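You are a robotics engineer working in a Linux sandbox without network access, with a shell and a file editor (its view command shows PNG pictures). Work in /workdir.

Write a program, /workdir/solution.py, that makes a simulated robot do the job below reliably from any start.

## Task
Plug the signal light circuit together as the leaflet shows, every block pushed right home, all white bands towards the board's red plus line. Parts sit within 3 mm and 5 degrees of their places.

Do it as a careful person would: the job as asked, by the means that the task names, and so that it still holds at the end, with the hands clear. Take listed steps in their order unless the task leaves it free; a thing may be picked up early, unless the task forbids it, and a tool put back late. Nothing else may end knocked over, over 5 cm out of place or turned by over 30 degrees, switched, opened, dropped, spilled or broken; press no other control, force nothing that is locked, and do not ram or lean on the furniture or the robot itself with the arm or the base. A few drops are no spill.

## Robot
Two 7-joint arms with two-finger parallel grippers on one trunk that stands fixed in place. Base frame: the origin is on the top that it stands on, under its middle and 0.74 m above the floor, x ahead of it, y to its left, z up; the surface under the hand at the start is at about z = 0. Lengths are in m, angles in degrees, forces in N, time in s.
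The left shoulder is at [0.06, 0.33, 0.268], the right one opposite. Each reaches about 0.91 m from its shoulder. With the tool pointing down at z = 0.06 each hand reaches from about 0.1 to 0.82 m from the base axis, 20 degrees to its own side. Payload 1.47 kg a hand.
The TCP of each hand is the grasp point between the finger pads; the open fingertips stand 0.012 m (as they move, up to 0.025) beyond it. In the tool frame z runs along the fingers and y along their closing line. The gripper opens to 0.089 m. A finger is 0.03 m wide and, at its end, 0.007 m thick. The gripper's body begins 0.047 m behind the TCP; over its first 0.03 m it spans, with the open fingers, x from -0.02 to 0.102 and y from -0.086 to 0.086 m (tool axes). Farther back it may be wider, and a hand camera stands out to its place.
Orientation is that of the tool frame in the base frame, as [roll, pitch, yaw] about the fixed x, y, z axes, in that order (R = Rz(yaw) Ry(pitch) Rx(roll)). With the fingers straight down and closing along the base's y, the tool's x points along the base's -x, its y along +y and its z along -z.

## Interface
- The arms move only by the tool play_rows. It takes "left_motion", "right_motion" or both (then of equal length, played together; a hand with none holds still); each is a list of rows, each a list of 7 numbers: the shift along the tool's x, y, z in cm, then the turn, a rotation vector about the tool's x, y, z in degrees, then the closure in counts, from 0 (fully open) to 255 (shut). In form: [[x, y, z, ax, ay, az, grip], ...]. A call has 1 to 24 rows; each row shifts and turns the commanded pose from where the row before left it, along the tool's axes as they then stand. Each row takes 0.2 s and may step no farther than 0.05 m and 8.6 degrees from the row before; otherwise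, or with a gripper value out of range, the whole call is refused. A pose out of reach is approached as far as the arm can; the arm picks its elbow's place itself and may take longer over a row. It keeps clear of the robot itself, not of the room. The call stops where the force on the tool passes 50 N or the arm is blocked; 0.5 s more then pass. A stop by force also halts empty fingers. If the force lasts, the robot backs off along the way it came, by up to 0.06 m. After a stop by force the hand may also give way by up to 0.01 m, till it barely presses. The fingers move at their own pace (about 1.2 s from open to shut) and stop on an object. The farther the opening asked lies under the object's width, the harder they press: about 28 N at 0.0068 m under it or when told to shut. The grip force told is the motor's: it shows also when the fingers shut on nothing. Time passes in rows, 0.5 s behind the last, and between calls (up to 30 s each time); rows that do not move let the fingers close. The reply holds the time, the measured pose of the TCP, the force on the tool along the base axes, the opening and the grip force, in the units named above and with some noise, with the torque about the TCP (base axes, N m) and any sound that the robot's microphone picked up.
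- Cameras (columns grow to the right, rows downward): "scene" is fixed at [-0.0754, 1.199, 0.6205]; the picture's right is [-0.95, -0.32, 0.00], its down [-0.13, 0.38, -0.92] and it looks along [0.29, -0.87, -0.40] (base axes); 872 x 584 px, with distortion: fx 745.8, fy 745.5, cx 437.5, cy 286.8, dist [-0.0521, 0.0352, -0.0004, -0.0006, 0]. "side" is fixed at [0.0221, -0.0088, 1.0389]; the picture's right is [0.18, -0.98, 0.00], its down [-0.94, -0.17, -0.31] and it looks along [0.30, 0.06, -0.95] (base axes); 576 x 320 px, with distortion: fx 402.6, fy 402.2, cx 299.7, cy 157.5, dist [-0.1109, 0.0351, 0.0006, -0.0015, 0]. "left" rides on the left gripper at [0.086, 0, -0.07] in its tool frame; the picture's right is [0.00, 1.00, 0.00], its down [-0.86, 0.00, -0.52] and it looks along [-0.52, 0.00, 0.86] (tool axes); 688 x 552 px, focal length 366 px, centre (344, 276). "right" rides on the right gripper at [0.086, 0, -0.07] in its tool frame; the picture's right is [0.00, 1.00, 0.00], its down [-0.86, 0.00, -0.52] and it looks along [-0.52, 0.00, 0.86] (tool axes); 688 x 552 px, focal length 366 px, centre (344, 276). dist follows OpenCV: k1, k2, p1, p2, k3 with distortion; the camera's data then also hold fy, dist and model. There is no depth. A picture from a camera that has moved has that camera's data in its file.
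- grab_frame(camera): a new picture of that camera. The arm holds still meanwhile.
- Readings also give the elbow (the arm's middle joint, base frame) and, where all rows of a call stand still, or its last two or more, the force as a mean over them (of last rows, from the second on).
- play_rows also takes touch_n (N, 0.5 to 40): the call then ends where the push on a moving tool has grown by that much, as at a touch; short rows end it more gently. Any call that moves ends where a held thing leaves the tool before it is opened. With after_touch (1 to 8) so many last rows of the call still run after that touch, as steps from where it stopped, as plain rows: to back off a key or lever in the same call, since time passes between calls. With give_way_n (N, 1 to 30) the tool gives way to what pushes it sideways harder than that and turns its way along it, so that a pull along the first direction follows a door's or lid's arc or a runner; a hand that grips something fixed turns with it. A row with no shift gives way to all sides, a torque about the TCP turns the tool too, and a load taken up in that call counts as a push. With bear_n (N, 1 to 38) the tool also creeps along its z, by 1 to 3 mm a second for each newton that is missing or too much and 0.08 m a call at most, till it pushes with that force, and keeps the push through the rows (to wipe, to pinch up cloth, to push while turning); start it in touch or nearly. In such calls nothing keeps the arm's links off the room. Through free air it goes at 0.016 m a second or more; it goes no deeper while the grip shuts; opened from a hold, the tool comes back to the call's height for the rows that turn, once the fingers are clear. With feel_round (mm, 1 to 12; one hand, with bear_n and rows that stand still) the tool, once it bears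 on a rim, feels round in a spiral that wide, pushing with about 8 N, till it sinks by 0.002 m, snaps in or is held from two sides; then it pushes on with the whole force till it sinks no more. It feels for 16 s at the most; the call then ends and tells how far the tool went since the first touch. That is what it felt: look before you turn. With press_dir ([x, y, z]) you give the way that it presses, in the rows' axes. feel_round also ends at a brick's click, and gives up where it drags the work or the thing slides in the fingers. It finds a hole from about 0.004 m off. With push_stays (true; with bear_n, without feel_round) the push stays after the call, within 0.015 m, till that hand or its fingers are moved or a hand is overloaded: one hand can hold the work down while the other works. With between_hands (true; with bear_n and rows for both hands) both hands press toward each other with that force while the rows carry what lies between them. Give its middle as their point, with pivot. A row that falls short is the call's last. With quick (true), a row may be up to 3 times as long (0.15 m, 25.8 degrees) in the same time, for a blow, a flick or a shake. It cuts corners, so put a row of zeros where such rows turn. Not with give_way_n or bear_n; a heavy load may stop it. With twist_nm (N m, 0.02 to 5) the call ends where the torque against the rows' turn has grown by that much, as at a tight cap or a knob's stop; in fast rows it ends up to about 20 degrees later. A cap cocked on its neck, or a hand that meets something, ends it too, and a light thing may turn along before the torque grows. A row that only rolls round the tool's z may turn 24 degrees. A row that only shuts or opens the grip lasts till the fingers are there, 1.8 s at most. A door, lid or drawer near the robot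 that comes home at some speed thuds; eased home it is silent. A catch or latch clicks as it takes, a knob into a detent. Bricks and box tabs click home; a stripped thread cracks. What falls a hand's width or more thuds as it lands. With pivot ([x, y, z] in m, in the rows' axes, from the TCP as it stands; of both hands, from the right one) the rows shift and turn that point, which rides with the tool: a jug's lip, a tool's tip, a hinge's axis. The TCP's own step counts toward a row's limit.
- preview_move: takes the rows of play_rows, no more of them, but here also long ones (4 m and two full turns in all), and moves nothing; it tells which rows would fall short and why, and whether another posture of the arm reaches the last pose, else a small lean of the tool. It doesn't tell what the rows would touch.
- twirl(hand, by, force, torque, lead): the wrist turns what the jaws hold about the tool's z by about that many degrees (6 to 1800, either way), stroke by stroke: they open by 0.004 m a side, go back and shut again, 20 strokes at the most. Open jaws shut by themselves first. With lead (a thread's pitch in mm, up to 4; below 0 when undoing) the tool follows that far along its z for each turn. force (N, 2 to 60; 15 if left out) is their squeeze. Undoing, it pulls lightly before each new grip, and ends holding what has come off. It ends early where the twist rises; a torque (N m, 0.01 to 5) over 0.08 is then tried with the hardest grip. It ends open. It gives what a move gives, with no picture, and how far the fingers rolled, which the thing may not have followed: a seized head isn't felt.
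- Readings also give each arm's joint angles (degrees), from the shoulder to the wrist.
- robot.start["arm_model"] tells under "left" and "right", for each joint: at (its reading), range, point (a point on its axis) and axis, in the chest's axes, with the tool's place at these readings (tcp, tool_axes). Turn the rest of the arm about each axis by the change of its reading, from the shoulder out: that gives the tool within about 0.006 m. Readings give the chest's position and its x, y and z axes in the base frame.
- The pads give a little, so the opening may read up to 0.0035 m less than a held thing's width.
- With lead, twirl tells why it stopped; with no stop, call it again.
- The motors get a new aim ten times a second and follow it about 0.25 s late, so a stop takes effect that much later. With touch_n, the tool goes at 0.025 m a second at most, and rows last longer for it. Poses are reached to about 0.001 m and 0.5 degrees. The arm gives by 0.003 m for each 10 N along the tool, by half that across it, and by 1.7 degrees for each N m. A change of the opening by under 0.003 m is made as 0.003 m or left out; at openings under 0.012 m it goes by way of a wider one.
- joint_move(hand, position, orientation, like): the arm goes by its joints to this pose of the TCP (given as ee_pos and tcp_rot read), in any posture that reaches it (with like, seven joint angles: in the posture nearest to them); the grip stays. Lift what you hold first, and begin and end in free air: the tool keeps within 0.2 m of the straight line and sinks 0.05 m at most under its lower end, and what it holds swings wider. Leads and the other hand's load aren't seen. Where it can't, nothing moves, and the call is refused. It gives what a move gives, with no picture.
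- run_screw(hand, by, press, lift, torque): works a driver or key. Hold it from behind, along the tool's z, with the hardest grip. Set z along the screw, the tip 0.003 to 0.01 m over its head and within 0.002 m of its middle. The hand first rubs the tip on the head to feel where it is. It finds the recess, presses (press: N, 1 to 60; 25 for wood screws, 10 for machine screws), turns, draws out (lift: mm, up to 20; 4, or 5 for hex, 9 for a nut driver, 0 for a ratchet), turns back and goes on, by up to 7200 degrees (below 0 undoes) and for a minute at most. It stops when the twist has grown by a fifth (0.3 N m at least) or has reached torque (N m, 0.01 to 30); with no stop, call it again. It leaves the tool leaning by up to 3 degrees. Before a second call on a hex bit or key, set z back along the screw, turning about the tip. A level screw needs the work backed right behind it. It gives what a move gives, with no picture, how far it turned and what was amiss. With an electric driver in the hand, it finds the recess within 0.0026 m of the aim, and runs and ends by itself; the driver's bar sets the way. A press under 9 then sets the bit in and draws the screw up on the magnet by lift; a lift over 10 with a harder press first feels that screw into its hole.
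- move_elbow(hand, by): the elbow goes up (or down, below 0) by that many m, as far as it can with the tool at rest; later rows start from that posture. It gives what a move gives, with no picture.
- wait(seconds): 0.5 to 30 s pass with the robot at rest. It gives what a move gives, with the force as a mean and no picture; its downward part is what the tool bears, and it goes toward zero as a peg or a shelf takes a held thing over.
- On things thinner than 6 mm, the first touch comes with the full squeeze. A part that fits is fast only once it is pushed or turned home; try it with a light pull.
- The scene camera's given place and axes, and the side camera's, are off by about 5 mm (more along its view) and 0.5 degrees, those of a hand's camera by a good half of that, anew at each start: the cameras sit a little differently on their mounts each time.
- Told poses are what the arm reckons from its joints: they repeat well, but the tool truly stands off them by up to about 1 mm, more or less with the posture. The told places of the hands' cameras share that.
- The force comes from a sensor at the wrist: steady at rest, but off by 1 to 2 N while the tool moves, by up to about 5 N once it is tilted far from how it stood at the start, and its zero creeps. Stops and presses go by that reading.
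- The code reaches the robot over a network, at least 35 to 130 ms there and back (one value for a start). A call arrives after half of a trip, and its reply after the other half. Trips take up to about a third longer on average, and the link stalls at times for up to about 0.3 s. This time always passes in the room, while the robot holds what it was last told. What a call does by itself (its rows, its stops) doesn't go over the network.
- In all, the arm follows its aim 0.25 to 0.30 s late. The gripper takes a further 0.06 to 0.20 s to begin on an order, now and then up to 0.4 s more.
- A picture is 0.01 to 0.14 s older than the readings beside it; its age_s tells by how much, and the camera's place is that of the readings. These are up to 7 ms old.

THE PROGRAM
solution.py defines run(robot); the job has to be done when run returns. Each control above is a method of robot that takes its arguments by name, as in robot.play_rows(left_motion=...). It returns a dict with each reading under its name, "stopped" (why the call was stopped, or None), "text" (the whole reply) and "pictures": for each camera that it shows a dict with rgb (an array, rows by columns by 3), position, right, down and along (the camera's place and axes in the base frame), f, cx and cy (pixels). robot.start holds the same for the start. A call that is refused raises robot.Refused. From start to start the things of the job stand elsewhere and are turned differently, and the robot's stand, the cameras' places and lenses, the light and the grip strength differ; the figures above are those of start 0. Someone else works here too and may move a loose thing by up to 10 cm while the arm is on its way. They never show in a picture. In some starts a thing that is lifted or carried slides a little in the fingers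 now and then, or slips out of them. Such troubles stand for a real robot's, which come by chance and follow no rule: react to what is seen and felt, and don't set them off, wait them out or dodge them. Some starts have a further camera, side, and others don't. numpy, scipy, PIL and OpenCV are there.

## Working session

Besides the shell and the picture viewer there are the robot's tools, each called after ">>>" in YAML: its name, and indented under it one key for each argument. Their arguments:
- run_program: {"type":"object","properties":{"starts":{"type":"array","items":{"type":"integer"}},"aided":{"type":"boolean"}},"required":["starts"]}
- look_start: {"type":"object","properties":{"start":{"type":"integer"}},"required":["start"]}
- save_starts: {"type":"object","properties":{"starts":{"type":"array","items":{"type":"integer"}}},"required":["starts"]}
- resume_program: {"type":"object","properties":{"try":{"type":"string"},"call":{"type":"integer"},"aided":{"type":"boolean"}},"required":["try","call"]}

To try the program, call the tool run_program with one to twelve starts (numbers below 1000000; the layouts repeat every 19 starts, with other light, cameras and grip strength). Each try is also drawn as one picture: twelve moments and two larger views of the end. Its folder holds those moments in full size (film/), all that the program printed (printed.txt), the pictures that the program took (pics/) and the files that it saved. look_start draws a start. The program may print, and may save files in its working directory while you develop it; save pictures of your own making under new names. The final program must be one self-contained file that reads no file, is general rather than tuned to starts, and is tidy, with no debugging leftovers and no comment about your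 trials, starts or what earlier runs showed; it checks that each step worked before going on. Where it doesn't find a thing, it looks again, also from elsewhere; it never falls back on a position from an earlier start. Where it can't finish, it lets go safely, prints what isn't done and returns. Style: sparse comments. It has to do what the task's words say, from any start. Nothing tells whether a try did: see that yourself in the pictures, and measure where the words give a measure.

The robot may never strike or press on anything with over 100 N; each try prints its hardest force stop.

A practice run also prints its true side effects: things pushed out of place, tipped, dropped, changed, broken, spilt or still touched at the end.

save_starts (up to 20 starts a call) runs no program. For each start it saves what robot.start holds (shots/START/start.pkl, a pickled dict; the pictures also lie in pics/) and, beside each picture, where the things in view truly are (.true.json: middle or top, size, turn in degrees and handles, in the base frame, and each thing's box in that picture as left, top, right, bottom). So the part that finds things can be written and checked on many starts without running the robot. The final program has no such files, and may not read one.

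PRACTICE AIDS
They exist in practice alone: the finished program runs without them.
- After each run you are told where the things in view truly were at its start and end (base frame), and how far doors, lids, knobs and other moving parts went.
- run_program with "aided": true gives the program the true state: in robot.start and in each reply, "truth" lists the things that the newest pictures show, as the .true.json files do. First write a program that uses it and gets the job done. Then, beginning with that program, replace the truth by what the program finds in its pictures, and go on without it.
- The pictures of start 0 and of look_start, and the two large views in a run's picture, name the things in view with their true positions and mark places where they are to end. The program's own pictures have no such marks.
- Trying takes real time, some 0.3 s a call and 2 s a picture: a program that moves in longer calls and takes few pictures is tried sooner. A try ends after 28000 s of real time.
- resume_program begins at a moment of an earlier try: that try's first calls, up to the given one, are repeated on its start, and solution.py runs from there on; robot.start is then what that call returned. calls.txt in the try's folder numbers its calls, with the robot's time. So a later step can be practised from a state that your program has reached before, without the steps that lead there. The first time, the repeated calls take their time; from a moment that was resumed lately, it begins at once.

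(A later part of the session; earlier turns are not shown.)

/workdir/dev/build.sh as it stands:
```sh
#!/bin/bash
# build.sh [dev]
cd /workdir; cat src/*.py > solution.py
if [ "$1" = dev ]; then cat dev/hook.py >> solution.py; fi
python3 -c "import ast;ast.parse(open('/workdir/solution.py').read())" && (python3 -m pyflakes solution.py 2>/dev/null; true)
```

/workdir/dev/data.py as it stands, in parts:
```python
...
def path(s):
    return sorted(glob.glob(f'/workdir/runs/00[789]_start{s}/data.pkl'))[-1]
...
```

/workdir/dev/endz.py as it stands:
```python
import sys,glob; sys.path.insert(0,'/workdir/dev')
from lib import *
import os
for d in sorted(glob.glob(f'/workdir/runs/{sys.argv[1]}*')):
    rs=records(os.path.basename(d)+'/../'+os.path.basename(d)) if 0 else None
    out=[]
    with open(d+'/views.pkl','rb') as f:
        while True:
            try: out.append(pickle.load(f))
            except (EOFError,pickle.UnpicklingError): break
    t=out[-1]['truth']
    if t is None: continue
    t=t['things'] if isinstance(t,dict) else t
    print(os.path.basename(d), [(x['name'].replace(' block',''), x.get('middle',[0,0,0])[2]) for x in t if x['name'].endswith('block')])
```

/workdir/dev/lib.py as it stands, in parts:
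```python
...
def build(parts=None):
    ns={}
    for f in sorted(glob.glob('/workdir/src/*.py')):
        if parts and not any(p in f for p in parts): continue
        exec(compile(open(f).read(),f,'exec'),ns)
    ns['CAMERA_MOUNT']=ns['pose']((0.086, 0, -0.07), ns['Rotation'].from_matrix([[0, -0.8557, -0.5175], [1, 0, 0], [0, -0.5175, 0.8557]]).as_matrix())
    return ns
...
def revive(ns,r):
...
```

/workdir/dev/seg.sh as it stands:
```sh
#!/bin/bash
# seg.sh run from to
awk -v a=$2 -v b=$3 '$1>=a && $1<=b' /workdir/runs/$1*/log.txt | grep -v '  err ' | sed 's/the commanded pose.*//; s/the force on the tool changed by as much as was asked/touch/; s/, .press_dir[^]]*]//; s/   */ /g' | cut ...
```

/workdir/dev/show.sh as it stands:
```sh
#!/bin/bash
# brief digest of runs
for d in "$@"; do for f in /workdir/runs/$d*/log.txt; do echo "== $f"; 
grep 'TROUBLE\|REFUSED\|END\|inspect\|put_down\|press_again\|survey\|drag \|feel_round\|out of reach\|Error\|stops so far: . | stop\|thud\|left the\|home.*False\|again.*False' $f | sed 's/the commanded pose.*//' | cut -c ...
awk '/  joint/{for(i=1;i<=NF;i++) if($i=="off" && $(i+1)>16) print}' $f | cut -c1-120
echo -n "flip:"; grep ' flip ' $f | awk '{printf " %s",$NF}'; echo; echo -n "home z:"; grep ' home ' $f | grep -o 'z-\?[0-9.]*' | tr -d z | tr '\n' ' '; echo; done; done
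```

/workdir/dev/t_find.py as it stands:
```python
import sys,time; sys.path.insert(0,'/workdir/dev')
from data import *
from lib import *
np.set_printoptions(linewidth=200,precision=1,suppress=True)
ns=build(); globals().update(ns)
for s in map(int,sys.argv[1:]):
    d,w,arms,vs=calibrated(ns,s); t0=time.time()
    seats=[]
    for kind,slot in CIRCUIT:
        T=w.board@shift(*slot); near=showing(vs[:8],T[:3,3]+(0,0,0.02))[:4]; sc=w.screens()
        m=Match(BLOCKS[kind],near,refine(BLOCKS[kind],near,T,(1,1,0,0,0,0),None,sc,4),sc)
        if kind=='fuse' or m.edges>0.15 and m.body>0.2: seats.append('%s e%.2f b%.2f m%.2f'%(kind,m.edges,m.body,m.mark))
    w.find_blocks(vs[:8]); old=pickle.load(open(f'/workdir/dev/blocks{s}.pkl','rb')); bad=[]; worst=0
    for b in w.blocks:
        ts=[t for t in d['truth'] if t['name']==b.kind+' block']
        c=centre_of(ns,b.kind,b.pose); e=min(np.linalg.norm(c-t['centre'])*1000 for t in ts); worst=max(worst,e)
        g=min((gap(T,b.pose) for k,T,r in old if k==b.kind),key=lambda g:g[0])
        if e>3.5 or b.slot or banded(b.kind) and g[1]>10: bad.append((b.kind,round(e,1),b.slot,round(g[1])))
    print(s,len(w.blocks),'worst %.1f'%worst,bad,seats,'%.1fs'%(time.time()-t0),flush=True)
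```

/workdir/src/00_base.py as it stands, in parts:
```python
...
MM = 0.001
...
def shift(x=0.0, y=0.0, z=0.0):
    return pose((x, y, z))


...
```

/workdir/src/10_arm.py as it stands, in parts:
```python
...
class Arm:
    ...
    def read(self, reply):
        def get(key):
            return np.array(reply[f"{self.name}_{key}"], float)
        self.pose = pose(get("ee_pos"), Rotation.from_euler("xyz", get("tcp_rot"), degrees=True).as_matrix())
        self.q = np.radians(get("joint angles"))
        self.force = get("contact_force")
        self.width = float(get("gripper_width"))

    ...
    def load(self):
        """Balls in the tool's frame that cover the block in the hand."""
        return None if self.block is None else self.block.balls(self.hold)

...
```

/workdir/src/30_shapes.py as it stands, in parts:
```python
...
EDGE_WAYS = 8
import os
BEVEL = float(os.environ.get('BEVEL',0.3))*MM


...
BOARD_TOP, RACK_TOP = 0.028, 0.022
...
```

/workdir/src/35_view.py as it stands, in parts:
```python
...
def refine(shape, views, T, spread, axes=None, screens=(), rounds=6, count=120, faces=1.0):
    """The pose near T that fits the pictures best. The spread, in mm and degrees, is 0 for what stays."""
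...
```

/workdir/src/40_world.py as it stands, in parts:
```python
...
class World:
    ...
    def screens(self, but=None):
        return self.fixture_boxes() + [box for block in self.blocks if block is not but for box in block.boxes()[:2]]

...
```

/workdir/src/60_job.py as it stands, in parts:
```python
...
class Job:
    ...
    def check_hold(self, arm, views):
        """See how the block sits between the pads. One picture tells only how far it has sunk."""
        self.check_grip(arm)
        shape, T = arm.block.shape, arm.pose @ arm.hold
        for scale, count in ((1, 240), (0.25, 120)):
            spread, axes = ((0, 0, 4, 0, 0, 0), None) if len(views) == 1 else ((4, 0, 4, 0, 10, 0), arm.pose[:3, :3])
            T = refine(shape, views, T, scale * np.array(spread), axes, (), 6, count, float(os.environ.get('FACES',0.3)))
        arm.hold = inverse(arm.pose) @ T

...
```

```bash
cd /workdir && python3 - <<'EOF'
def sub(path, old, new, count=1):
    s=open(path).read()
    assert s.count(old)==count, (path, old, s.count(old))
    open(path,'w').write(s.replace(old,new))
sub('src/30_shapes.py',"import os\nBEVEL = float(os.environ.get('BEVEL',0.3))*MM\n","BEVEL = 0.0004\n")
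sub('src/60_job.py',"6, count, float(os.environ.get('FACES',0.3)))","6, count, faces=0.3)")
EOF
cat > dev/t_seat.py <<'EOF'
import sys,os; sys.path.insert(0,'/workdir/dev')
from lib import *
np.set_printoptions(linewidth=200,precision=1,suppress=True)
ns=build(); globals().update(ns)
res={}
for d in sorted(glob.glob('/workdir/runs/'+sys.argv[1]+'*_start*')):
    R=[]
    with open(d+'/views.pkl','rb') as f:
        while True:
            try: R.append(pickle.load(f))
            except (EOFError,pickle.UnpicklingError): break
    for r in R:
        if r['tag']=='push_home':
            v,w,arms=revive(ns,r); b=w.blocks[-1]; sc=w.screens(b)
            for faces in (1,0.3):
                for off in (0,0.003):
                    T=refine(b.shape,[v],shift(z=-off)@b.pose,(0,0,2.5,0,0,0),None,sc,faces=faces)
                    res.setdefault((b.kind.split()[-1],faces,off),[]).append(1000*(T[2,3]-BOARD_TOP))
for k in sorted(res): print(k,np.sort(res[k]))
EOF
export OMP_NUM_THREADS=1; cat dev/find_all.sh; python3 dev/t_seat.py 019 > /tmp/a.txt & python3 dev/t_seat.py 018 > /tmp/b.txt; wait; cat /tmp/a.txt /tmp/b.txt
```

```text
export OMP_NUM_THREADS=1 OPENBLAS_NUM_THREADS=1; cd /workdir; python3 dev/t_find.py 0 1 2 3 4 5 6 7 8 9 >/tmp/a.txt 2>&1 & python3 dev/t_find.py 10 11 12 13 14 15 16 17 18 > /tmp/b.txt 2>&1; wait; cat /tmp/a.txt /tmp/b.txt
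('battery', 0.3, 0) [-3.1 -2.  -0.9 -0.8 -0.7 -0.6  0.2]
('battery', 0.3, 0.003) [-3.1 -2.  -0.9 -0.8 -0.7 -0.6 -0.2]
('battery', 1, 0) [-3.  -2.  -1.3 -0.8 -0.7 -0.6  0.2]
('battery', 1, 0.003) [-3.  -2.  -1.3 -0.9 -0.7 -0.6 -0.3]
('button', 0.3, 0) [-2.1 -1.5 -1.4 -1.4 -1.  -1.  -0.8 -0.7 -0.7 -0.6 -0.5 -0.4 -0.2  0.   0.3  0.3  0.5  0.7  0.7  0.8  1.1]
('button', 0.3, 0.003) [-2.1 -1.9 -1.7 -1.4 -1.  -1.  -0.8 -0.7 -0.7 -0.6 -0.6 -0.5 -0.3  0.   0.1  0.2  0.3  0.6  0.7  0.8  1.1]
('button', 1, 0) [-2.1 -2.  -1.7 -1.4 -1.  -0.8 -0.8 -0.7 -0.6 -0.5 -0.4 -0.4 -0.2 -0.   0.2  0.2  0.3  0.6  0.7  0.8  1. ]
('button', 1, 0.003) [-2.1 -2.1 -2.  -1.4 -1.  -1.  -0.8 -0.8 -0.7 -0.6 -0.5 -0.4 -0.3 -0.3 -0.   0.1  0.1  0.3  0.3  0.6  0.7]
('fuse', 0.3, 0) [-1.4 -1.2 -0.9 -0.8 -0.7 -0.6  0.4]
('fuse', 0.3, 0.003) [-1.4 -1.3 -1.  -0.9 -0.7 -0.6  0.4]
('fuse', 1, 0) [-1.3 -1.2 -0.8 -0.7 -0.6 -0.3  0.5]
('fuse', 1, 0.003) [-1.3 -1.2 -0.8 -0.7 -0.6 -0.3  0.5]
('light', 0.3, 0) [-0.8 -0.8 -0.6 -0.6 -0.4 -0.4 -0.4 -0.3 -0.3 -0.2  0.   0.1  0.1  0.2  0.4  0.5  0.6  0.7  0.7  1.1  2. ]
('light', 0.3, 0.003) [-0.8 -0.8 -0.7 -0.6 -0.4 -0.4 -0.4 -0.3 -0.3 -0.2 -0.   0.1  0.1  0.1  0.3  0.3  0.5  0.7  0.7  1.1  2. ]
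('light', 1, 0) [-0.8 -0.7 -0.6 -0.6 -0.5 -0.3 -0.3 -0.3 -0.2 -0.2 -0.1  0.1  0.1  0.2  0.2  0.7  0.8  0.9  0.9  1.3  2.6]
('light', 1, 0.003) [-0.8 -0.8 -0.8 -0.7 -0.6 -0.5 -0.4 -0.3 -0.3 -0.2 -0.1  0.1  0.1  0.2  0.2  0.7  0.8  0.8  0.9  1.2  2.5]
('link', 0.3, 0) [-1.5 -0.7 -0.6 -0.4 -0.3  0.4  0.9]
('link', 0.3, 0.003) [-1.5 -1.4 -0.6 -0.4 -0.4  0.4  0.9]
('link', 1, 0) [-1.3 -0.7 -0.6 -0.3 -0.3  0.3  0.7]
('link', 1, 0.003) [-1.3 -0.8 -0.6 -0.4 -0.3  0.3  0.7]
('resistor', 0.3, 0) [-1.6 -1.5 -1.3 -1.3 -1.2 -1.1 -1.1 -1.1 -1.  -1.  -0.7 -0.5 -0.5 -0.5 -0.4 -0.4 -0.4 -0.3 -0.3  0.2  1.2]
('resistor', 0.3, 0.003) [-1.7 -1.6 -1.6 -1.5 -1.3 -1.2 -1.2 -1.1 -1.1 -1.  -0.8 -0.7 -0.5 -0.5 -0.5 -0.4 -0.4 -0.4 -0.3 -0.3  0.9]
('resistor', 1, 0) [-1.6 -1.6 -1.6 -1.4 -1.3 -1.2 -1.2 -1.1 -1.1 -1.  -0.8 -0.7 -0.6 -0.5 -0.5 -0.5 -0.3 -0.3 -0.2 -0.1  1.2]
('resistor', 1, 0.003) [-1.7 -1.6 -1.6 -1.5 -1.5 -1.4 -1.4 -1.2 -1.2 -1.1 -0.9 -0.8 -0.6 -0.5 -0.5 -0.5 -0.3 -0.3 -0.3 -0.2  1. ]
('battery', 0.3, 0) [-0.9 -0.1  0.2  1.3]
('battery', 0.3, 0.003) [-0.9 -0.4 -0.1  0.2]
('battery', 1, 0) [-1.4 -0.9 -0.3 -0.1]
('battery', 1, 0.003) [-1.4 -0.9 -0.5 -0.1]
('button', 0.3, 0) [-1.4 -1.1 -0.7 -0.7 -0.7 -0.6 -0.6 -0.5 -0.5 -0.2 -0.1  0. ]
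('button', 0.3, 0.003) [-1.9 -1.1 -1.1 -0.9 -0.7 -0.7 -0.6 -0.6 -0.5 -0.5 -0.1  0. ]
('button', 1, 0) [-1.9 -1.2 -1.2 -1.  -0.8 -0.7 -0.6 -0.5 -0.5 -0.1 -0.   0.7]
('button', 1, 0.003) [-1.9 -1.4 -1.4 -1.1 -1.  -0.8 -0.8 -0.5 -0.5 -0.5 -0.1 -0.1]
('fuse', 0.3, 0) [-0.6 -0.3  0.3  0.5]
('fuse', 0.3, 0.003) [-0.6 -0.4  0.2  0.3]
('fuse', 1, 0) [-0.5  0.3  0.6  0.7]
('fuse', 1, 0.003) [-0.5  0.3  0.5  0.7]
('light', 0.3, 0) [-0.9 -0.7 -0.4 -0.1 -0.  -0.   0.1  0.2  0.5  1.1  1.2  1.5  3.1]
('light', 0.3, 0.003) [-0.9 -0.7 -0.4 -0.2 -0.1 -0.   0.1  0.1  0.5  1.1  1.1  1.5  3. ]
('light', 1, 0) [-1.3 -0.9 -0.4 -0.1  0.   0.   0.1  0.1  0.8  0.9  1.2  1.5  3.6]
('light', 1, 0.003) [-1.4 -0.9 -0.4 -0.1 -0.  -0.   0.1  0.1  0.7  0.9  1.2  1.5  3.6]
('link', 0.3, 0) [-0.9 -0.6  0.2  0.6]
('link', 0.3, 0.003) [-1.  -0.6  0.2  0.6]
('link', 1, 0) [-0.9 -0.6  0.2  0.6]
('link', 1, 0.003) [-0.9 -0.6  0.1  0.6]
('resistor', 0.3, 0) [-1.6 -1.5 -1.  -1.  -0.9 -0.9 -0.8 -0.4 -0.4 -0.3 -0.3  0.3]
('resistor', 0.3, 0.003) [-1.6 -1.6 -1.1 -1.  -0.9 -0.9 -0.8 -0.6 -0.5 -0.4 -0.4  0.3]
('resistor', 1, 0) [-1.6 -1.4 -1.1 -1.  -1.  -0.9 -0.9 -0.6 -0.6 -0.6 -0.5  0.3]
('resistor', 1, 0.003) [-1.6 -1.5 -1.1 -1.  -1.  -0.9 -0.9 -0.8 -0.6 -0.6 -0.6 -0.2]
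```

```bash
cd /workdir && sed -i "s/x.get('middle',\[0,0,0\])\[2\])/x['foot_top_z'][0],x['tilt'])/; s/for x in t if x\['name'\].endswith('block')/for x in t if x['name'].endswith('block') and (x['foot_top_z'][0]!=0.013 or x['tilt'])/" dev/endz.py && python3 dev/endz.py 01[589]; W=300 dev/seg.sh 019_start6 186 200; bash dev/find_all.sh 2>&1 | tail -45
```

```text
015_start0 [('link', 0.013, 1), ('red button', 0.013, 1), ('resistor', 0.013, 1), ('red light', 0.013, 1), ('yellow light', 0.013, 1)]
015_start3 [('battery', -0.002, 92), ('fuse', 0.007, 0), ('link', 0.007, 0), ('green button', 0.0, 90), ('red button', 0.007, 0), ('resistor', 0.0, 90), ('red light', 0.0, 90), ('yellow button', 0.007, 0), ('resistor', 0.007, 0), ('yellow light', 0.007, 0)]
018_start3 [('resistor', 0.013, 2)]
018_start4 [('fuse', 0.013, 1), ('green button', 0.013, 1), ('red light', 0.013, 1)]
018_start7 []
018_start8 [('battery', 0.013, 1), ('green light', 0.013, 1)]
019_start1 [('fuse', 0.013, 1), ('green button', 0.013, 1), ('yellow light', 0.013, 1)]
019_start10 [('resistor', 0.013, 1)]
019_start11 []
019_start2 []
019_start5 [('link', 0.013, 1), ('green light', 0.013, 2), ('resistor', 0.013, 1), ('red light', 0.013, 1)]
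019_start6 [('battery', 0.013, 2), ('link', 0.013, 2), ('green light', 0.014, 0), ('red button', 0.013, 1), ('red light', 0.013, 2)]
019_start9 [('red button', 0.013, 1)]
 189 307.5 hold left [38, 39] [ 0. 0.1 2.4 -1.8 -0. -0. ] e0.40 b0.82 m0.77 s1.33
 189 307.5 plug left 
 190 309.4 joint right [ 0.468 -0.209 0.289] [ 17 -19 -2 129 3 58 96] off 0.0 0.0461 
 191 311.7 joint left [ 0.282 -0.115 0.138] [ 65 11 -1 119 -2 49 65] off 5.0 0.0211 
 193 312.8 hold left [40] [ 0. 0. -0.1 0. 0. -0. ] e0.44 b0.75 m0.66 s0.69
 193 312.8 board 40 True [-0.1 -0.3 0. 0. 0. -0. ]
 194 316.2 rows left 3 [-0.22 -0.02 6.35 -0. 0. 0.03] 255 {'touch_n': 6} -> [0.2819, -0.1151, 0.0747] [0.4, 0.2, 0.4] 0.0211 
 194 316.2 push_home left 
 195 318.9 rows left 13 [-0.11 0. 3.68 0. 0. 0. ] 255 {'touch_n': 22} -> [0.2804, -0.1144, 0.0546] [0.2, -0.4, 0.2] 0.0209 heard: snap | stopped in row 11 (left hand): touch; 
 196 320.5 rows left 1 [0. 0. 0. 0. 0. 0.] 171 {} -> [0.2819, -0.1153, 0.0587] [0.2, -0.3, 0.3] 0.0288 
 197 322.1 rows left 5 [ 0.22 -0. -7.03 0. 0. 0. ] 171 {} -> [0.2816, -0.1149, 0.1285] [0.2, 0.2, 0.3] 0.0288 
 199 323.2 home [41] red button False z-0.8 e0.24 b0.81 m0.93 s1.00
 199 323.2 take left yellow light plug c0.7 at [0.3923 0.1975 0.033 ]
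 200 324.8 rows left 1 [0. 0. 0. 0. 0. 0.] 160 {} -> [0.2818, -0.1151, 0.1284] [0.2, 0.1, 0.3] 0.0329 
0 12 worst 1.2 [] ['fuse e0.02 b0.96 m0.96'] 4.5s
1 12 worst 1.3 [] ['fuse e0.07 b0.95 m0.95'] 3.3s
2 12 worst 1.1 [] ['fuse e0.06 b0.97 m0.97'] 3.0s
3 12 worst 1.0 [] ['fuse e0.02 b0.97 m0.97'] 3.7s
4 12 worst 0.8 [] ['fuse e0.05 b0.97 m0.97'] 4.3s
5 12 worst 1.1 [] ['fuse e0.17 b0.93 m0.93'] 4.0s
6 12 worst 1.7 [] ['fuse e0.02 b0.96 m0.96'] 3.3s
7 12 worst 1.3 [] ['fuse e-0.02 b0.97 m0.97'] 2.9s
8 12 worst 1.1 [] ['fuse e0.05 b0.97 m0.97'] 3.2s
9 12 worst 1.6 [] ['fuse e-0.01 b0.96 m0.96'] 5.5s
10 12 worst 1.1 [] ['fuse e0.00 b0.96 m0.96'] 3.3s
11 12 worst 1.0 [] ['fuse e0.02 b0.94 m0.94'] 3.2s
12 12 worst 0.9 [] ['fuse e0.01 b0.97 m0.97'] 3.8s
13 12 worst 1.4 [] ['fuse e0.04 b0.96 m0.96'] 3.4s
14 12 worst 1.2 [] ['fuse e0.10 b0.94 m0.94'] 3.7s
15 12 worst 0.8 [] ['fuse e0.03 b0.93 m0.93'] 2.8s
16 12 worst 1.5 [] ['fuse e-0.08 b0.95 m0.95'] 3.2s
17 12 worst 1.1 [] ['fuse e0.01 b0.95 m0.95'] 4.3s
18 12 worst 0.9 [] ['fuse e0.03 b0.96 m0.96'] 3.1s
```

```bash
cd /workdir && for f in runs/01[589]*/log.txt; do echo "$f snaps $(grep -c 'snap' $f) pushes $(grep -c 'push_home' $f) hard $(grep -c "'touch_n': 32" $f) feel $(grep -c feel_round $f)"; done; cat runs/019*/log.txt | grep -o 'heard: [a-z, ]*' | sort | uniq -c;  grep -h feel_round runs/019*/log.txt | sed "s/.*-> //" | cut -c1-330; grep -h -B3 -A3 REFUSED runs/019*/log.txt | grep -v '  err' | cut -c1-150
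```

```text
runs/015_start0/log.txt snaps 12 pushes 12 hard 2 feel 0
runs/015_start3/log.txt snaps 2 pushes 2 hard 1 feel 0
runs/018_start3/log.txt snaps 12 pushes 12 hard 0 feel 0
runs/018_start4/log.txt snaps 12 pushes 12 hard 0 feel 0
runs/018_start7/log.txt snaps 12 pushes 13 hard 2 feel 1
runs/018_start8/log.txt snaps 12 pushes 12 hard 0 feel 0
runs/019_start1/log.txt snaps 12 pushes 12 hard 0 feel 0
runs/019_start10/log.txt snaps 12 pushes 12 hard 0 feel 1
runs/019_start11/log.txt snaps 12 pushes 12 hard 0 feel 0
runs/019_start2/log.txt snaps 12 pushes 12 hard 0 feel 2
runs/019_start5/log.txt snaps 12 pushes 12 hard 0 feel 1
runs/019_start6/log.txt snaps 12 pushes 12 hard 1 feel 1
runs/019_start9/log.txt snaps 12 pushes 12 hard 0 feel 1
     84 heard: snap 
[0.334, 0.1661, 0.0573] [0.9, 0.0, 0.5] 0.0208 the left tool went since the first touch: [-0.0008, 0.0005, -0.0138] | heard: snap | stopped in row 2 (left hand): it sank and bears again, or is held from two sides; the commanded pose is now the measured one
[0.3544, 0.1011, 0.0569] [0.5, -0.7, 0.9] 0.0207 the left tool went since the first touch: [-0.0007, 0.0009, -0.0136] | heard: snap | stopped in row 2 (left hand): it sank and bears again, or is held from two sides; the commanded pose is now the measured one
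[0.349, -0.0913, 0.0568] [-0.5, 0.7, 0.2] 0.0207 the left tool went since the first touch: [-0.0005, 0.0005, -0.0133] | heard: snap | stopped in row 2 (left hand): it sank and bears again, or is held from two sides; the commanded pose is now the measured one
[0.3634, 0.172, 0.0569] [0.3, 0.4, 1.3] 0.0208 the left tool went since the first touch: [0.0, 0.0008, -0.0097] | heard: snap | stopped in row 2 (left hand): it sank and bears again, or is held from two sides; the commanded pose is now the measured one
[0.3333, -0.1756, 0.0569] [-0.1, 0.5, 0.8] 0.0209 the left tool went since the first touch: [-0.0002, 0.001, -0.0136] | heard: snap | stopped in row 2 (left hand): it sank and bears again, or is held from two sides; the commanded pose is now the measured one
[0.3866, 0.0964, 0.0577] [-0.6, 0.3, 0.9] 0.0209 the left tool went since the first touch: [0.0001, 0.0004, -0.0103] | heard: snap | stopped in row 2 (left hand): it sank and bears again, or is held from two sides; the commanded pose is now the measured one
 363  588.4   rows right 1 [0. 0. 0. 0. 0. 0.] 160 {} -> [0.4167, 0.046, 0.3001] [-0.8, 0.4, 1.3] 0.0329 
 364  589.7   joint right [ 0.364 -0.056  0.253] [ 37 -24   4 140   4  48 -34] off 0.0 0.0329 
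 365  591.0   joint right [ 0.398 -0.146  0.394] [ 25 -49   3 146   1  41 -28] off 0.0 0.0329 
 366  591.0 REFUSED joint_move it found no way there; nothing moved
 367  592.4   joint right [ 0.358 -0.154  0.356] [ 29 -45   2 141   0  60 -29] off 0.0 0.0329 
 368  594.3   joint right [ 0.243 -0.029  0.538] [ 46 -48   8 122   5  64 -22] off 1.0 0.0329 
 369  596.2   joint right [ 0.263 -0.071  0.747] [ 48 -48   2 107   0  48 -28] off 1.0 0.0329 
--
 299  505.9 hand_over left 
 300  508.0   rows right 1 [0. 0. 0. 0. 0. 0.] 160 {} -> [0.4702, -0.0986, 0.2589] [0.0, -0.1, 0.1] 0.0329 
 301  508.0 REFUSED joint_move it found no way there; nothing moved
 302  509.9   joint right [ 0.437 -0.214  0.285] [ 16 -28   2 139  -2  54  57] off 1.0 0.0329 
 303  513.0   joint left [0.32  0.006 0.239] [ 46 -27  -5 153  58  37  88] off 1.0 0.036 
 304  515.0   joint right [ 0.32  -0.074  0.294] [ 34 -40  -8 153  44  53   4] off 1.0 0.0329 
--
 366  578.2 hand_over left 
 367  579.5   rows right 1 [0. 0. 0. 0. 0. 0.] 160 {} -> [0.544, -0.1453, 0.2863] [0.3, -0.1, 0.4] 0.0328 
 368  579.5 REFUSED joint_move it found no way there; nothing moved
 369  581.0   joint right [ 0.527 -0.358  0.299] [  0 -16  -5 128   5  49  96] off 0.0 0.0328 
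 370  584.2   joint left [0.32  0.012 0.232] [ 45 -27  -6 154  58  37  86] off 0.0 0.036 
 371  586.8   joint right [ 0.32  -0.074  0.294] [ 34 -40  -8 153  44  53   4] off 0.0 0.0328 
```

```bash
cd /workdir && dev/build.sh dev
```

```text
(no output)
```

>>> run_program:
  starts: [12,13,14,15,16,17,18]
  aided: true

```text
start 12: the program ran to its end; ended at 515 s after 340 calls; force stops 0; side effects: none; picture: runs/020_start12/film.png
truly, at the start (base frame, m): plug-in board middle [0.335, 0.07, 0.014], turned -90.0 degrees; battery block middle [0.217, -0.24, 0.01], turned 84.0 degrees; fuse block middle [0.335, 0.347, 0.029], turned -90.0 degrees; link block middle [0.346, -0.217, 0.029], turned -87.0 degrees; green button block middle [0.277, 0.347, 0.029], turned -90.0 degrees; resistor block middle [0.393, 0.283, 0.029], turned -90.0 degrees; green light block middle [0.395, -0.093, 0.011], turned 107.0 degrees; red button block middle [0.404, -0.214, 0.029], turned -87.0 degrees; resistor block middle [0.228, -0.143, 0.011], turned 113.0 degrees; red light block middle [0.235, 0.237, 0.011], turned 93.0 degrees; yellow button block middle [0.343, -0.153, 0.029], turned -87.0 degrees; resistor block middle [0.335, 0.283, 0.029], turned -90.0 degrees; yellow light block middle [0.393, 0.347, 0.033], turned 90.0 degrees; signal circuit leaflet middle [0.592, 0.002, 0.133], turned -89.0 degrees; black block rack middle [0.335, 0.315, 0.011], turned -90.0 degrees; blue block rack middle [0.344, -0.185, 0.011], turned -87.0 degrees
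truly, at the end (base frame, m): plug-in board middle [0.335, 0.07, 0.014], turned -90.0 degrees; battery block middle [0.284, 0.166, 0.053], turned -90.0 degrees; fuse block middle [0.335, 0.166, 0.035], turned -90.0 degrees; link block middle [0.387, 0.166, 0.035], turned -90.0 degrees; green button block middle [0.283, 0.096, 0.035], turned -90.0 degrees; resistor block middle [0.335, 0.096, 0.035], turned -90.0 degrees; green light block middle [0.387, 0.096, 0.039], turned -90.0 degrees; red button block middle [0.283, 0.035, 0.035], turned -90.0 degrees; resistor block middle [0.335, -0.026, 0.035], turned 90.0 degrees; red light block middle [0.387, 0.035, 0.039], turned -90.0 degrees; yellow button block middle [0.283, -0.026, 0.035], turned -90.0 degrees; resistor block middle [0.335, 0.035, 0.035], turned -90.0 degrees; yellow light block middle [0.387, -0.026, 0.039], turned -90.0 degrees; signal circuit leaflet middle [0.592, 0.002, 0.133], turned -89.0 degrees; blue block rack middle [0.344, -0.185, 0.011], turned -87.0 degrees; black block rack middle [0.335, 0.315, 0.011], turned -90.0 degrees
The circuit is complete.

start 13: the program ran to its end; ended at 516 s after 327 calls; force stops 0; side effects: none; picture: runs/020_start13/film.png
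truly, at the start (base frame, m): plug-in board middle [0.335, 0.02, 0.014], turned -90.0 degrees; battery block middle [0.214, -0.333, 0.01], turned -46.0 degrees; fuse block middle [0.335, 0.297, 0.029], turned -90.0 degrees; link block middle [0.339, -0.248, 0.029], turned -93.0 degrees; green button block middle [0.277, 0.297, 0.029], turned -90.0 degrees; resistor block middle [0.393, 0.233, 0.029], turned -90.0 degrees; green light block middle [0.4, -0.187, 0.033], turned -93.0 degrees; red button block middle [0.396, -0.251, 0.029], turned -93.0 degrees; resistor block middle [0.166, -0.149, 0.011], turned -136.0 degrees; red light block middle [0.199, 0.23, 0.011], turned 81.0 degrees; yellow button block middle [0.342, -0.184, 0.029], turned -93.0 degrees; resistor block middle [0.335, 0.233, 0.029], turned -90.0 degrees; yellow light block middle [0.393, 0.297, 0.033], turned 90.0 degrees; signal circuit leaflet middle [0.608, 0.138, 0.133], turned -92.0 degrees; blue block rack middle [0.34, -0.216, 0.011], turned -93.0 degrees; black block rack middle [0.335, 0.265, 0.011], turned -90.0 degrees
truly, at the end (base frame, m): plug-in board middle [0.335, 0.02, 0.014], turned -90.0 degrees; battery block middle [0.283, 0.116, 0.053], turned -90.0 degrees; fuse block middle [0.335, 0.116, 0.035], turned -90.0 degrees; link block middle [0.387, 0.116, 0.035], turned -90.0 degrees; green button block middle [0.283, 0.046, 0.035], turned -90.0 degrees; resistor block middle [0.335, 0.046, 0.035], turned -90.0 degrees; green light block middle [0.387, 0.046, 0.039], turned -90.0 degrees; red button block middle [0.283, -0.015, 0.035], turned -90.0 degrees; resistor block middle [0.335, -0.076, 0.035], turned 90.0 degrees; red light block middle [0.387, -0.015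, 0.039], turned -90.0 degrees; yellow button block middle [0.283, -0.076, 0.035], turned -90.0 degrees; resistor block middle [0.335, -0.015, 0.035], turned -90.0 degrees; yellow light block middle [0.387, -0.076, 0.039], turned -90.0 degrees; blue block rack middle [0.34, -0.216, 0.011], turned -93.0 degrees; signal circuit leaflet middle [0.608, 0.138, 0.133], turned -92.0 degrees; black block rack middle [0.335, 0.265, 0.011], turned -90.0 degrees
The circuit is complete.

start 14: the program ran to its end; ended at 568 s after 348 calls; force stops 0; side effects: none; picture: runs/020_start14/film.png
truly, at the start (base frame, m): plug-in board middle [0.299, 0.067, 0.014], turned -42.0 degrees; battery block middle [0.215, -0.237, 0.01], turned -94.0 degrees; fuse block middle [0.335, 0.347, 0.029], turned -90.0 degrees; link block middle [0.335, -0.207, 0.029], turned -90.0 degrees; green button block middle [0.277, 0.347, 0.029], turned -90.0 degrees; resistor block middle [0.393, 0.283, 0.029], turned -90.0 degrees; green light block middle [0.393, -0.143, 0.033], turned -90.0 degrees; red button block middle [0.401, -0.295, 0.011], turned -78.0 degrees; resistor block middle [0.277, -0.143, 0.029], turned -90.0 degrees; red light block middle [0.184, 0.277, 0.011], turned 140.0 degrees; yellow button block middle [0.335, -0.143, 0.029], turned -90.0 degrees; resistor block middle [0.335, 0.283, 0.029], turned -90.0 degrees; yellow light block middle [0.386, 0.444, 0.011], turned -28.0 degrees; black block rack middle [0.335, 0.315, 0.011], turned -90.0 degrees; signal circuit leaflet middle [0.608, -0.004, 0.133], turned -89.0 degrees; blue block rack middle [0.335, -0.175, 0.011], turned -90.0 degrees
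truly, at the end (base frame, m): plug-in board middle [0.299, 0.067, 0.014], turned -42.0 degrees; battery block middle [0.193, 0.092, 0.053], turned -42.0 degrees; fuse block middle [0.227, 0.13, 0.035], turned 138.0 degrees; link block middle [0.262, 0.169, 0.036], turned -42.0 degrees; green button block middle [0.245, 0.045, 0.035], turned -42.0 degrees; resistor block middle [0.325, 0.043, 0.035], turned -42.0 degrees; green light block middle [0.314, 0.123, 0.039], turned -42.0 degrees; red button block middle [0.29, 0.004, 0.035], turned 138.0 degrees; resistor block middle [0.279, 0.084, 0.035], turned -42.0 degrees; red light block middle [0.359, 0.082, 0.039], turned -42.0 degrees; yellow button block middle [0.336, -0.036, 0.035], turned -42.0 degrees; resistor block middle [0.37, 0.002, 0.035], turned -42.0 degrees; yellow light block middle [0.405, 0.041, 0.039], turned -42.0 degrees; blue block rack middle [0.335, -0.175, 0.011], turned -90.0 degrees; black block rack middle [0.335, 0.315, 0.011], turned -90.0 degrees; signal circuit leaflet middle [0.608, -0.004, 0.133], turned -89.0 degrees
The circuit is complete.

start 15: the program ran to its end; ended at 474 s after 307 calls; force stops 0; side effects: none; picture: runs/020_start15/film.png
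truly, at the start (base frame, m): plug-in board middle [0.304, 0.076, 0.014], turned -14.0 degrees; battery block middle [0.265, -0.19, 0.047], turned -93.0 degrees; fuse block middle [0.335, 0.347, 0.029], turned -90.0 degrees; link block middle [0.323, -0.193, 0.029], turned -93.0 degrees; green button block middle [0.277, 0.347, 0.029], turned -90.0 degrees; resistor block middle [0.393, 0.283, 0.029], turned -90.0 degrees; green light block middle [0.44, -0.098, 0.011], turned -82.0 degrees; red button block middle [0.381, -0.196, 0.029], turned -93.0 degrees; resistor block middle [0.269, -0.126, 0.029], turned -93.0 degrees; red light block middle [0.191, 0.284, 0.011], turned 151.0 degrees; yellow button block middle [0.327, -0.129, 0.029], turned -93.0 degrees; resistor block middle [0.335, 0.283, 0.029], turned -90.0 degrees; yellow light block middle [0.393, 0.347, 0.033], turned 90.0 degrees; black block rack middle [0.335, 0.315, 0.011], turned -90.0 degrees; signal circuit leaflet middle [0.583, 0.009, 0.133], turned -93.0 degrees; blue block rack middle [0.325, -0.161, 0.011], turned -93.0 degrees
truly, at the end (base frame, m): plug-in board middle [0.304, 0.076, 0.014], turned -14.0 degrees; battery block middle [0.198, 0.048, 0.053], turned -14.0 degrees; fuse block middle [0.21, 0.098, 0.035], turned 166.0 degrees; link block middle [0.223, 0.149, 0.036], turned -14.0 degrees; green button block middle [0.266, 0.031, 0.035], turned 166.0 degrees; resistor block middle [0.278, 0.082, 0.035], turned 166.0 degrees; green light block middle [0.291, 0.133, 0.039], turned -14.0 degrees; red button block middle [0.325, 0.017, 0.035], turned -14.0 degrees; resistor block middle [0.397, 0.053, 0.035], turned -14.0 degrees; red light block middle [0.35, 0.118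, 0.039], turned -14.0 degrees; yellow button block middle [0.385, 0.003, 0.035], turned -14.0 degrees; resistor block middle [0.338, 0.067, 0.035], turned 166.0 degrees; yellow light block middle [0.409, 0.103, 0.039], turned -14.0 degrees; blue block rack middle [0.325, -0.161, 0.011], turned -93.0 degrees; signal circuit leaflet middle [0.583, 0.009, 0.133], turned -93.0 degrees; black block rack middle [0.335, 0.315, 0.011], turned -90.0 degrees
The circuit is complete.

start 16: the program ran to its end; ended at 619 s after 395 calls; force stops 0; side effects: none; picture: runs/020_start16/film.png
truly, at the start (base frame, m): plug-in board middle [0.329, 0.0, 0.014], turned 179.0 degrees; battery block middle [0.183, -0.265, 0.01], turned -120.0 degrees; fuse block middle [0.335, 0.284, 0.029], turned -88.0 degrees; link block middle [0.335, -0.257, 0.029], turned -90.0 degrees; green button block middle [0.277, 0.282, 0.029], turned -88.0 degrees; resistor block middle [0.395, 0.222, 0.029], turned -88.0 degrees; green light block middle [0.393, -0.193, 0.033], turned -90.0 degrees; red button block middle [0.393, -0.257, 0.029], turned -90.0 degrees; resistor block middle [0.153, -0.174, 0.011], turned -166.0 degrees; red light block middle [0.185, 0.206, 0.011], turned -78.0 degrees; yellow button block middle [0.335, -0.193, 0.029], turned -90.0 degrees; resistor block middle [0.337, 0.22, 0.029], turned -88.0 degrees; yellow light block middle [0.393, 0.286, 0.033], turned 92.0 degrees; blue block rack middle [0.335, -0.225, 0.011], turned -90.0 degrees; black block rack middle [0.336, 0.252, 0.011], turned -88.0 degrees; signal circuit leaflet middle [0.6, 0.05, 0.133], turned -91.0 degrees
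truly, at the end (base frame, m): plug-in board middle [0.329, 0.0, 0.014], turned 179.0 degrees; battery block middle [0.426, 0.05, 0.053], turned 179.0 degrees; fuse block middle [0.425, -0.002, 0.035], turned 179.0 degrees; link block middle [0.424, -0.054, 0.035], turned -1.0 degrees; green button block middle [0.356, 0.052, 0.035], turned 179.0 degrees; resistor block middle [0.355, -0.001, 0.035], turned 179.0 degrees; green light block middle [0.354, -0.052, 0.039], turned 179.0 degrees; red button block middle [0.295, 0.053, 0.035], turned -1.0 degrees; resistor block middle [0.233, 0.002, 0.035], turned 179.0 degrees; red light block middle [0.293, -0.051, 0.039], turned 179.0 degrees; yellow button block middle [0.234, 0.054, 0.035], turned -1.0 degrees; resistor block middle [0.294, 0.001, 0.035], turned 179.0 degrees; yellow light block middle [0.232, -0.05, 0.039], turned 179.0 degrees; blue block rack middle [0.335, -0.225, 0.011], turned -90.0 degrees; signal circuit leaflet middle [0.6, 0.05, 0.133], turned -91.0 degrees; black block rack middle [0.336, 0.252, 0.011], turned -88.0 degrees
Starting afresh: the right hand did not get hold of the red light.
Starting afresh: the resistor is not where it was.
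The circuit is complete.

start 17: the program ran to its end; ended at 605 s after 392 calls; force stops 0; side effects: none; picture: runs/020_start17/film.png
truly, at the start (base frame, m): plug-in board middle [0.335, 0.07, 0.014], turned -90.0 degrees; battery block middle [0.157, -0.181, 0.01], turned 61.0 degrees; fuse block middle [0.31, 0.417, 0.011], turned -151.0 degrees; link block middle [0.295, -0.275, 0.011], turned -34.0 degrees; green button block middle [0.277, 0.347, 0.029], turned -90.0 degrees; resistor block middle [0.393, 0.283, 0.029], turned -90.0 degrees; green light block middle [0.406, -0.129, 0.033], turned -87.0 degrees; red button block middle [0.409, -0.193, 0.029], turned -87.0 degrees; resistor block middle [0.216, -0.105, 0.011], turned -53.0 degrees; red light block middle [0.2, 0.294, 0.011], turned 4.0 degrees; yellow button block middle [0.348, -0.132, 0.029], turned -87.0 degrees; resistor block middle [0.335, 0.283, 0.029], turned -90.0 degrees; yellow light block middle [0.46, 0.338, 0.011], turned -114.0 degrees; blue block rack middle [0.349, -0.164, 0.011], turned -87.0 degrees; black block rack middle [0.335, 0.315, 0.011], turned -90.0 degrees; signal circuit leaflet middle [0.582, 0.026, 0.133], turned -94.0 degrees
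truly, at the end (base frame, m): plug-in board middle [0.335, 0.07, 0.014], turned -90.0 degrees; battery block middle [0.283, 0.166, 0.053], turned -90.0 degrees; fuse block middle [0.335, 0.166, 0.035], turned 90.0 degrees; link block middle [0.387, 0.166, 0.036], turned 90.0 degrees; green button block middle [0.283, 0.096, 0.035], turned -90.0 degrees; resistor block middle [0.335, 0.096, 0.035], turned -90.0 degrees; green light block middle [0.387, 0.096, 0.039], turned -90.0 degrees; red button block middle [0.283, 0.035, 0.035], turned -90.0 degrees; resistor block middle [0.335, -0.026, 0.035], turned -90.0 degrees; red light block middle [0.387, 0.035, 0.039], turned -90.0 degrees; yellow button block middle [0.283, -0.026, 0.035], turned -90.0 degrees; resistor block middle [0.335, 0.035, 0.035], turned -90.0 degrees; yellow light block middle [0.387, -0.026, 0.039], turned -90.0 degrees; blue block rack middle [0.349, -0.164, 0.011], turned -87.0 degrees; signal circuit leaflet middle [0.582, 0.026, 0.133], turned -94.0 degrees; black block rack middle [0.335, 0.315, 0.011], turned -90.0 degrees
Starting afresh: the right arm found no way to the other hand.
The circuit is complete.

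start 18: the program ran to its end; ended at 635 s after 383 calls; force stops 0; side effects: none; picture: runs/020_start18/film.png
truly, at the start (base frame, m): plug-in board middle [0.235, 0.07, 0.014], turned -90.0 degrees; battery block middle [0.177, -0.207, 0.047], turned -90.0 degrees; fuse block middle [0.21, 0.417, 0.011], turned -6.0 degrees; link block middle [0.235, -0.207, 0.029], turned -90.0 degrees; green button block middle [0.176, 0.344, 0.029], turned -93.0 degrees; resistor block middle [0.288, 0.274, 0.029], turned -93.0 degrees; green light block middle [0.293, -0.143, 0.033], turned -90.0 degrees; red button block middle [0.361, -0.208, 0.011], turned 154.0 degrees; resistor block middle [0.113, -0.203, 0.011], turned -96.0 degrees; red light block middle [0.173, 0.28, 0.033], turned 87.0 degrees; yellow button block middle [0.198, -0.087, 0.011], turned -21.0 degrees; resistor block middle [0.23, 0.277, 0.029], turned -93.0 degrees; yellow light block middle [0.292, 0.338, 0.033], turned 87.0 degrees; black block rack middle [0.232, 0.309, 0.011], turned -93.0 degrees; signal circuit leaflet middle [0.503, 0.121, 0.133], turned -93.0 degrees; blue block rack middle [0.235, -0.175, 0.011], turned -90.0 degrees
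truly, at the end (base frame, m): plug-in board middle [0.235, 0.07, 0.014], turned -90.0 degrees; battery block middle [0.183, 0.166, 0.053], turned -90.0 degrees; fuse block middle [0.235, 0.166, 0.035], turned 90.0 degrees; link block middle [0.287, 0.166, 0.035], turned -90.0 degrees; green button block middle [0.183, 0.096, 0.035], turned -90.0 degrees; resistor block middle [0.235, 0.096, 0.035], turned -90.0 degrees; green light block middle [0.287, 0.096, 0.039], turned -90.0 degrees; red button block middle [0.183, 0.035, 0.035], turned -90.0 degrees; resistor block middle [0.235, -0.026, 0.035], turned 90.0 degrees; red light block middle [0.287, 0.035, 0.039], turned -90.0 degrees; yellow button block middle [0.183, -0.026, 0.035], turned 90.0 degrees; resistor block middle [0.235, 0.035, 0.035], turned -90.0 degrees; yellow light block middle [0.287, -0.026, 0.039], turned -90.0 degrees; blue block rack middle [0.235, -0.175, 0.011], turned -90.0 degrees; signal circuit leaflet middle [0.503, 0.121, 0.133], turned -93.0 degrees; black block rack middle [0.232, 0.309, 0.011], turned -93.0 degrees
The circuit is complete.
```

```bash
cd /workdir; ls runs/020_start16; W=170 dev/show.sh 020; python3 dev/endz.py 020; for f in runs/020*/log.txt; do echo "$f snaps $(grep -c 'snap' $f) pushes $(grep -c 'push_home' $f) hard $(grep -c "'touch_n': 32" $f) feel $(grep -c feel_round $f)"; done
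```

```text
calls.txt
film
film.png
log.txt
pics
printed.txt
solution.py
views.pkl
== /workdir/runs/020_start12/log.txt
   2    2.1 survey green light 
  79  126.1   rows left 2 [0. 0. 0. 0. 0. 0.] 255 {'bear_n': 20, 'feel_round': 5, 'press_dir': [0.003777608700937604, -1.9458207768973909e-16, 0.9999928648107959]} -> [0.
 304  459.9 REFUSED joint_move it found no way there; nothing moved
 340  514.8 END real 1107
flip: 0.073 0.072 0.172 0.136
home z:-0.0 -0.2 -0.5 -1.1 -1.8 -0.9 -0.3 -0.5 -1.7 -0.5 0.6 0.4 -0.0 -1.0 -0.6 0.4 -1.1 -0.6 -0.0 0.2 -0.4 -0.0 -0.4 -0.3 
== /workdir/runs/020_start13/log.txt
   2    2.6 survey green light 
  61   96.6   rows right 2 [0. 0. 0. 0. 0. 0.] 255 {'bear_n': 20, 'feel_round': 5, 'press_dir': [-0.001742492169607877, 1.398496505554604e-22, 0.9999984818593671]} -> [0.
  99  161.5   rows right 2 [0. 0. 0. 0. 0. 0.] 255 {'bear_n': 20, 'feel_round': 5, 'press_dir': [0.0017479526085481744, -1.3403767622114262e-20, 0.9999984723296722]} -> [
 327  515.9 END real 1040
  42   58.5   joint right [0.317 0.021 0.145] [ 54   0   0 132   0  48  54] off 21.0 0.0888 
  45   62.9   joint right [0.347 0.004 0.145] [ 49   1   0 131   0  49 -71] off 19.0 0.0888 
 325  514.9   joint left [0.345 0.004 0.145] [-16  -1  65 132   1  48 168] off 29.0 0.0459 
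flip: 0.195 0.077 0.171 0.161
home z:-0.4 -1.5 0.8 -0.4 -0.8 -0.3 -0.2 -0.2 -0.5 -0.1 0.1 -0.2 -0.2 -1.0 -0.6 -0.1 -1.0 -1.0 -0.3 -0.8 -0.7 -0.1 -0.8 -0.4 
== /workdir/runs/020_start14/log.txt
   2    2.7 survey green light 
 290  472.5 drag left battery None c0.2 at [ 0.216  -0.2223  0.0105]
 348  567.5 END real 1206
flip: 0.094 0.065 0.077 0.145 0.158 0.159
home z:-0.8 -1.1 -1.6 0.6 -1.1 0.3 -0.3 -0.7 -1.5 0.9 0.1 1.3 0.0 0.0 -0.1 -0.1 -0.0 0.1 0.1 -0.1 -0.3 0.3 0.1 -0.8 
== /workdir/runs/020_start15/log.txt
   2    2.2 survey green light 
 113  174.2   rows left 2 [0. 0. 0. 0. 0. 0.] 255 {'bear_n': 20, 'feel_round': 5, 'press_dir': [0.258818640983831, -6.705781394485789e-18, 0.9659259345722537]} -> [0.265,
 204  315.7   rows left 2 [0. 0. 0. 0. 0. 0.] 255 {'bear_n': 20, 'feel_round': 5, 'press_dir': [-4.1221690685326004e-07, -3.414923799870664e-20, 0.9999999999999148]} -> [
 307  473.6 END real 1050
flip: 0.074 0.067 0.168 0.197
home z:0.2 -0.9 0.2 -0.1 -0.4 -0.8 0.7 -0.5 -1.1 0.9 -1.0 -1.6 0.0 0.5 -0.2 -0.2 -0.4 -0.6 -0.5 0.2 -0.4 -0.3 -0.2 -0.3 
== /workdir/runs/020_start16/log.txt
   2    2.4 survey green light 
 109  173.4 TROUBLE take the right hand did not get hold of the red light
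 111  178.9 survey red light 
 173  277.4   rows left 2 [0. 0. 0. 0. 0. 0.] 255 {'bear_n': 20, 'feel_round': 5, 'press_dir': [-0.023039938223694243, -2.549038746279863e-16, 0.999734545390249]} -> [0.2
 234  369.5  again 48 resistor False [ 0. -0.  0.  0.  0.  0.] e0.42 b0.92 m0.23 s1.00
 234  369.5 TROUBLE take the resistor is not where it was
 235  370.8 survey resistor 
 395  618.7 END real 1181
flip: 0.196 0.077 0.076 0.168 0.144
home z:-0.9 -0.8 -0.5 0.2 -0.8 -1.1 -0.7 -1.1 -1.4 -0.6 -1.0 -3.0 -0.4 -0.5 -0.1 -0.6 -0.7 -0.6 -0.5 -0.9 -0.4 0.0 -0.2 -0.9 
== /workdir/runs/020_start17/log.txt
   2    2.4 survey green light 
  99  154.2 drag right red light None c0.6 at [0.2004 0.2942 0.0105]
 215  338.7   rows right 2 [0. 0. 0. 0. 0. 0.] 255 {'bear_n': 20, 'feel_round': 5, 'press_dir': [0.01417550987637784, -1.5990532698296616e-18, 0.9998995224119992]} -> [0.
 354  549.9 TROUBLE hand_over the right arm found no way to the other hand
 392  605.2 END real 1269
flip: 0.190 0.134 0.136 0.076 0.073 0.163
home z:-0.0 -0.5 -0.5 0.4 -0.6 -0.8 -0.9 -0.0 0.7 -0.3 -0.2 -1.2 0.4 -0.5 -0.5 0.9 -0.3 -0.3 0.7 0.5 -0.3 0.2 -0.2 -0.6 
== /workdir/runs/020_start18/log.txt
   2    2.6 survey green light 
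  61  100.0   rows right 2 [0. 0. 0. 0. 0. 0.] 255 {'bear_n': 20, 'feel_round': 5, 'press_dir': [-0.005233007577126714, 6.491447047345581e-34, 0.9999863077221097]} -> [0.
  80  130.9   rows right 2 [0. 0. 0. 0. 0. 0.] 255 {'bear_n': 20, 'feel_round': 5, 'press_dir': [-0.0017345483648143589, 5.010316748230009e-19, 0.9999984956698534]} -> [0
 192  316.5 drag left resistor None c0.8 at [ 0.1121 -0.2069  0.0105]
 217  364.1 REFUSED joint_move it found no way there; nothing moved
 246  409.8 drag left yellow button None c0.1 at [ 0.2015 -0.0882  0.0105]
 269  451.4 REFUSED joint_move it found no way there; nothing moved
 383  635.2 END real 1239
flip: 0.198 0.214 0.129 0.069
home z:0.0 -0.6 -0.5 -0.1 -1.3 -0.6 0.2 -0.8 -1.1 -0.4 -1.4 -1.2 0.6 -1.0 -0.3 0.1 -0.7 -0.6 -0.4 -1.3 -0.3 0.1 -0.2 -0.7 
020_start12 [('battery', 0.013, 1), ('resistor', 0.013, 1)]
020_start13 []
020_start14 [('battery', 0.013, 2), ('red light', 0.013, 1)]
020_start15 [('resistor', 0.013, 1), ('green light', 0.013, 1)]
020_start16 [('resistor', 0.013, 1)]
020_start17 [('fuse', 0.013, 1), ('link', 0.013, 1), ('resistor', 0.013, 1)]
020_start18 [('fuse', 0.013, 1), ('resistor', 0.013, 1), ('yellow button', 0.013, 1)]
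runs/020_start12/log.txt snaps 12 pushes 12 hard 0 feel 1
runs/020_start13/log.txt snaps 12 pushes 12 hard 0 feel 2
runs/020_start14/log.txt snaps 12 pushes 12 hard 0 feel 0
runs/020_start15/log.txt snaps 12 pushes 12 hard 0 feel 2
runs/020_start16/log.txt snaps 12 pushes 12 hard 0 feel 1
runs/020_start17/log.txt snaps 12 pushes 12 hard 0 feel 1
runs/020_start18/log.txt snaps 12 pushes 12 hard 0 feel 2
```

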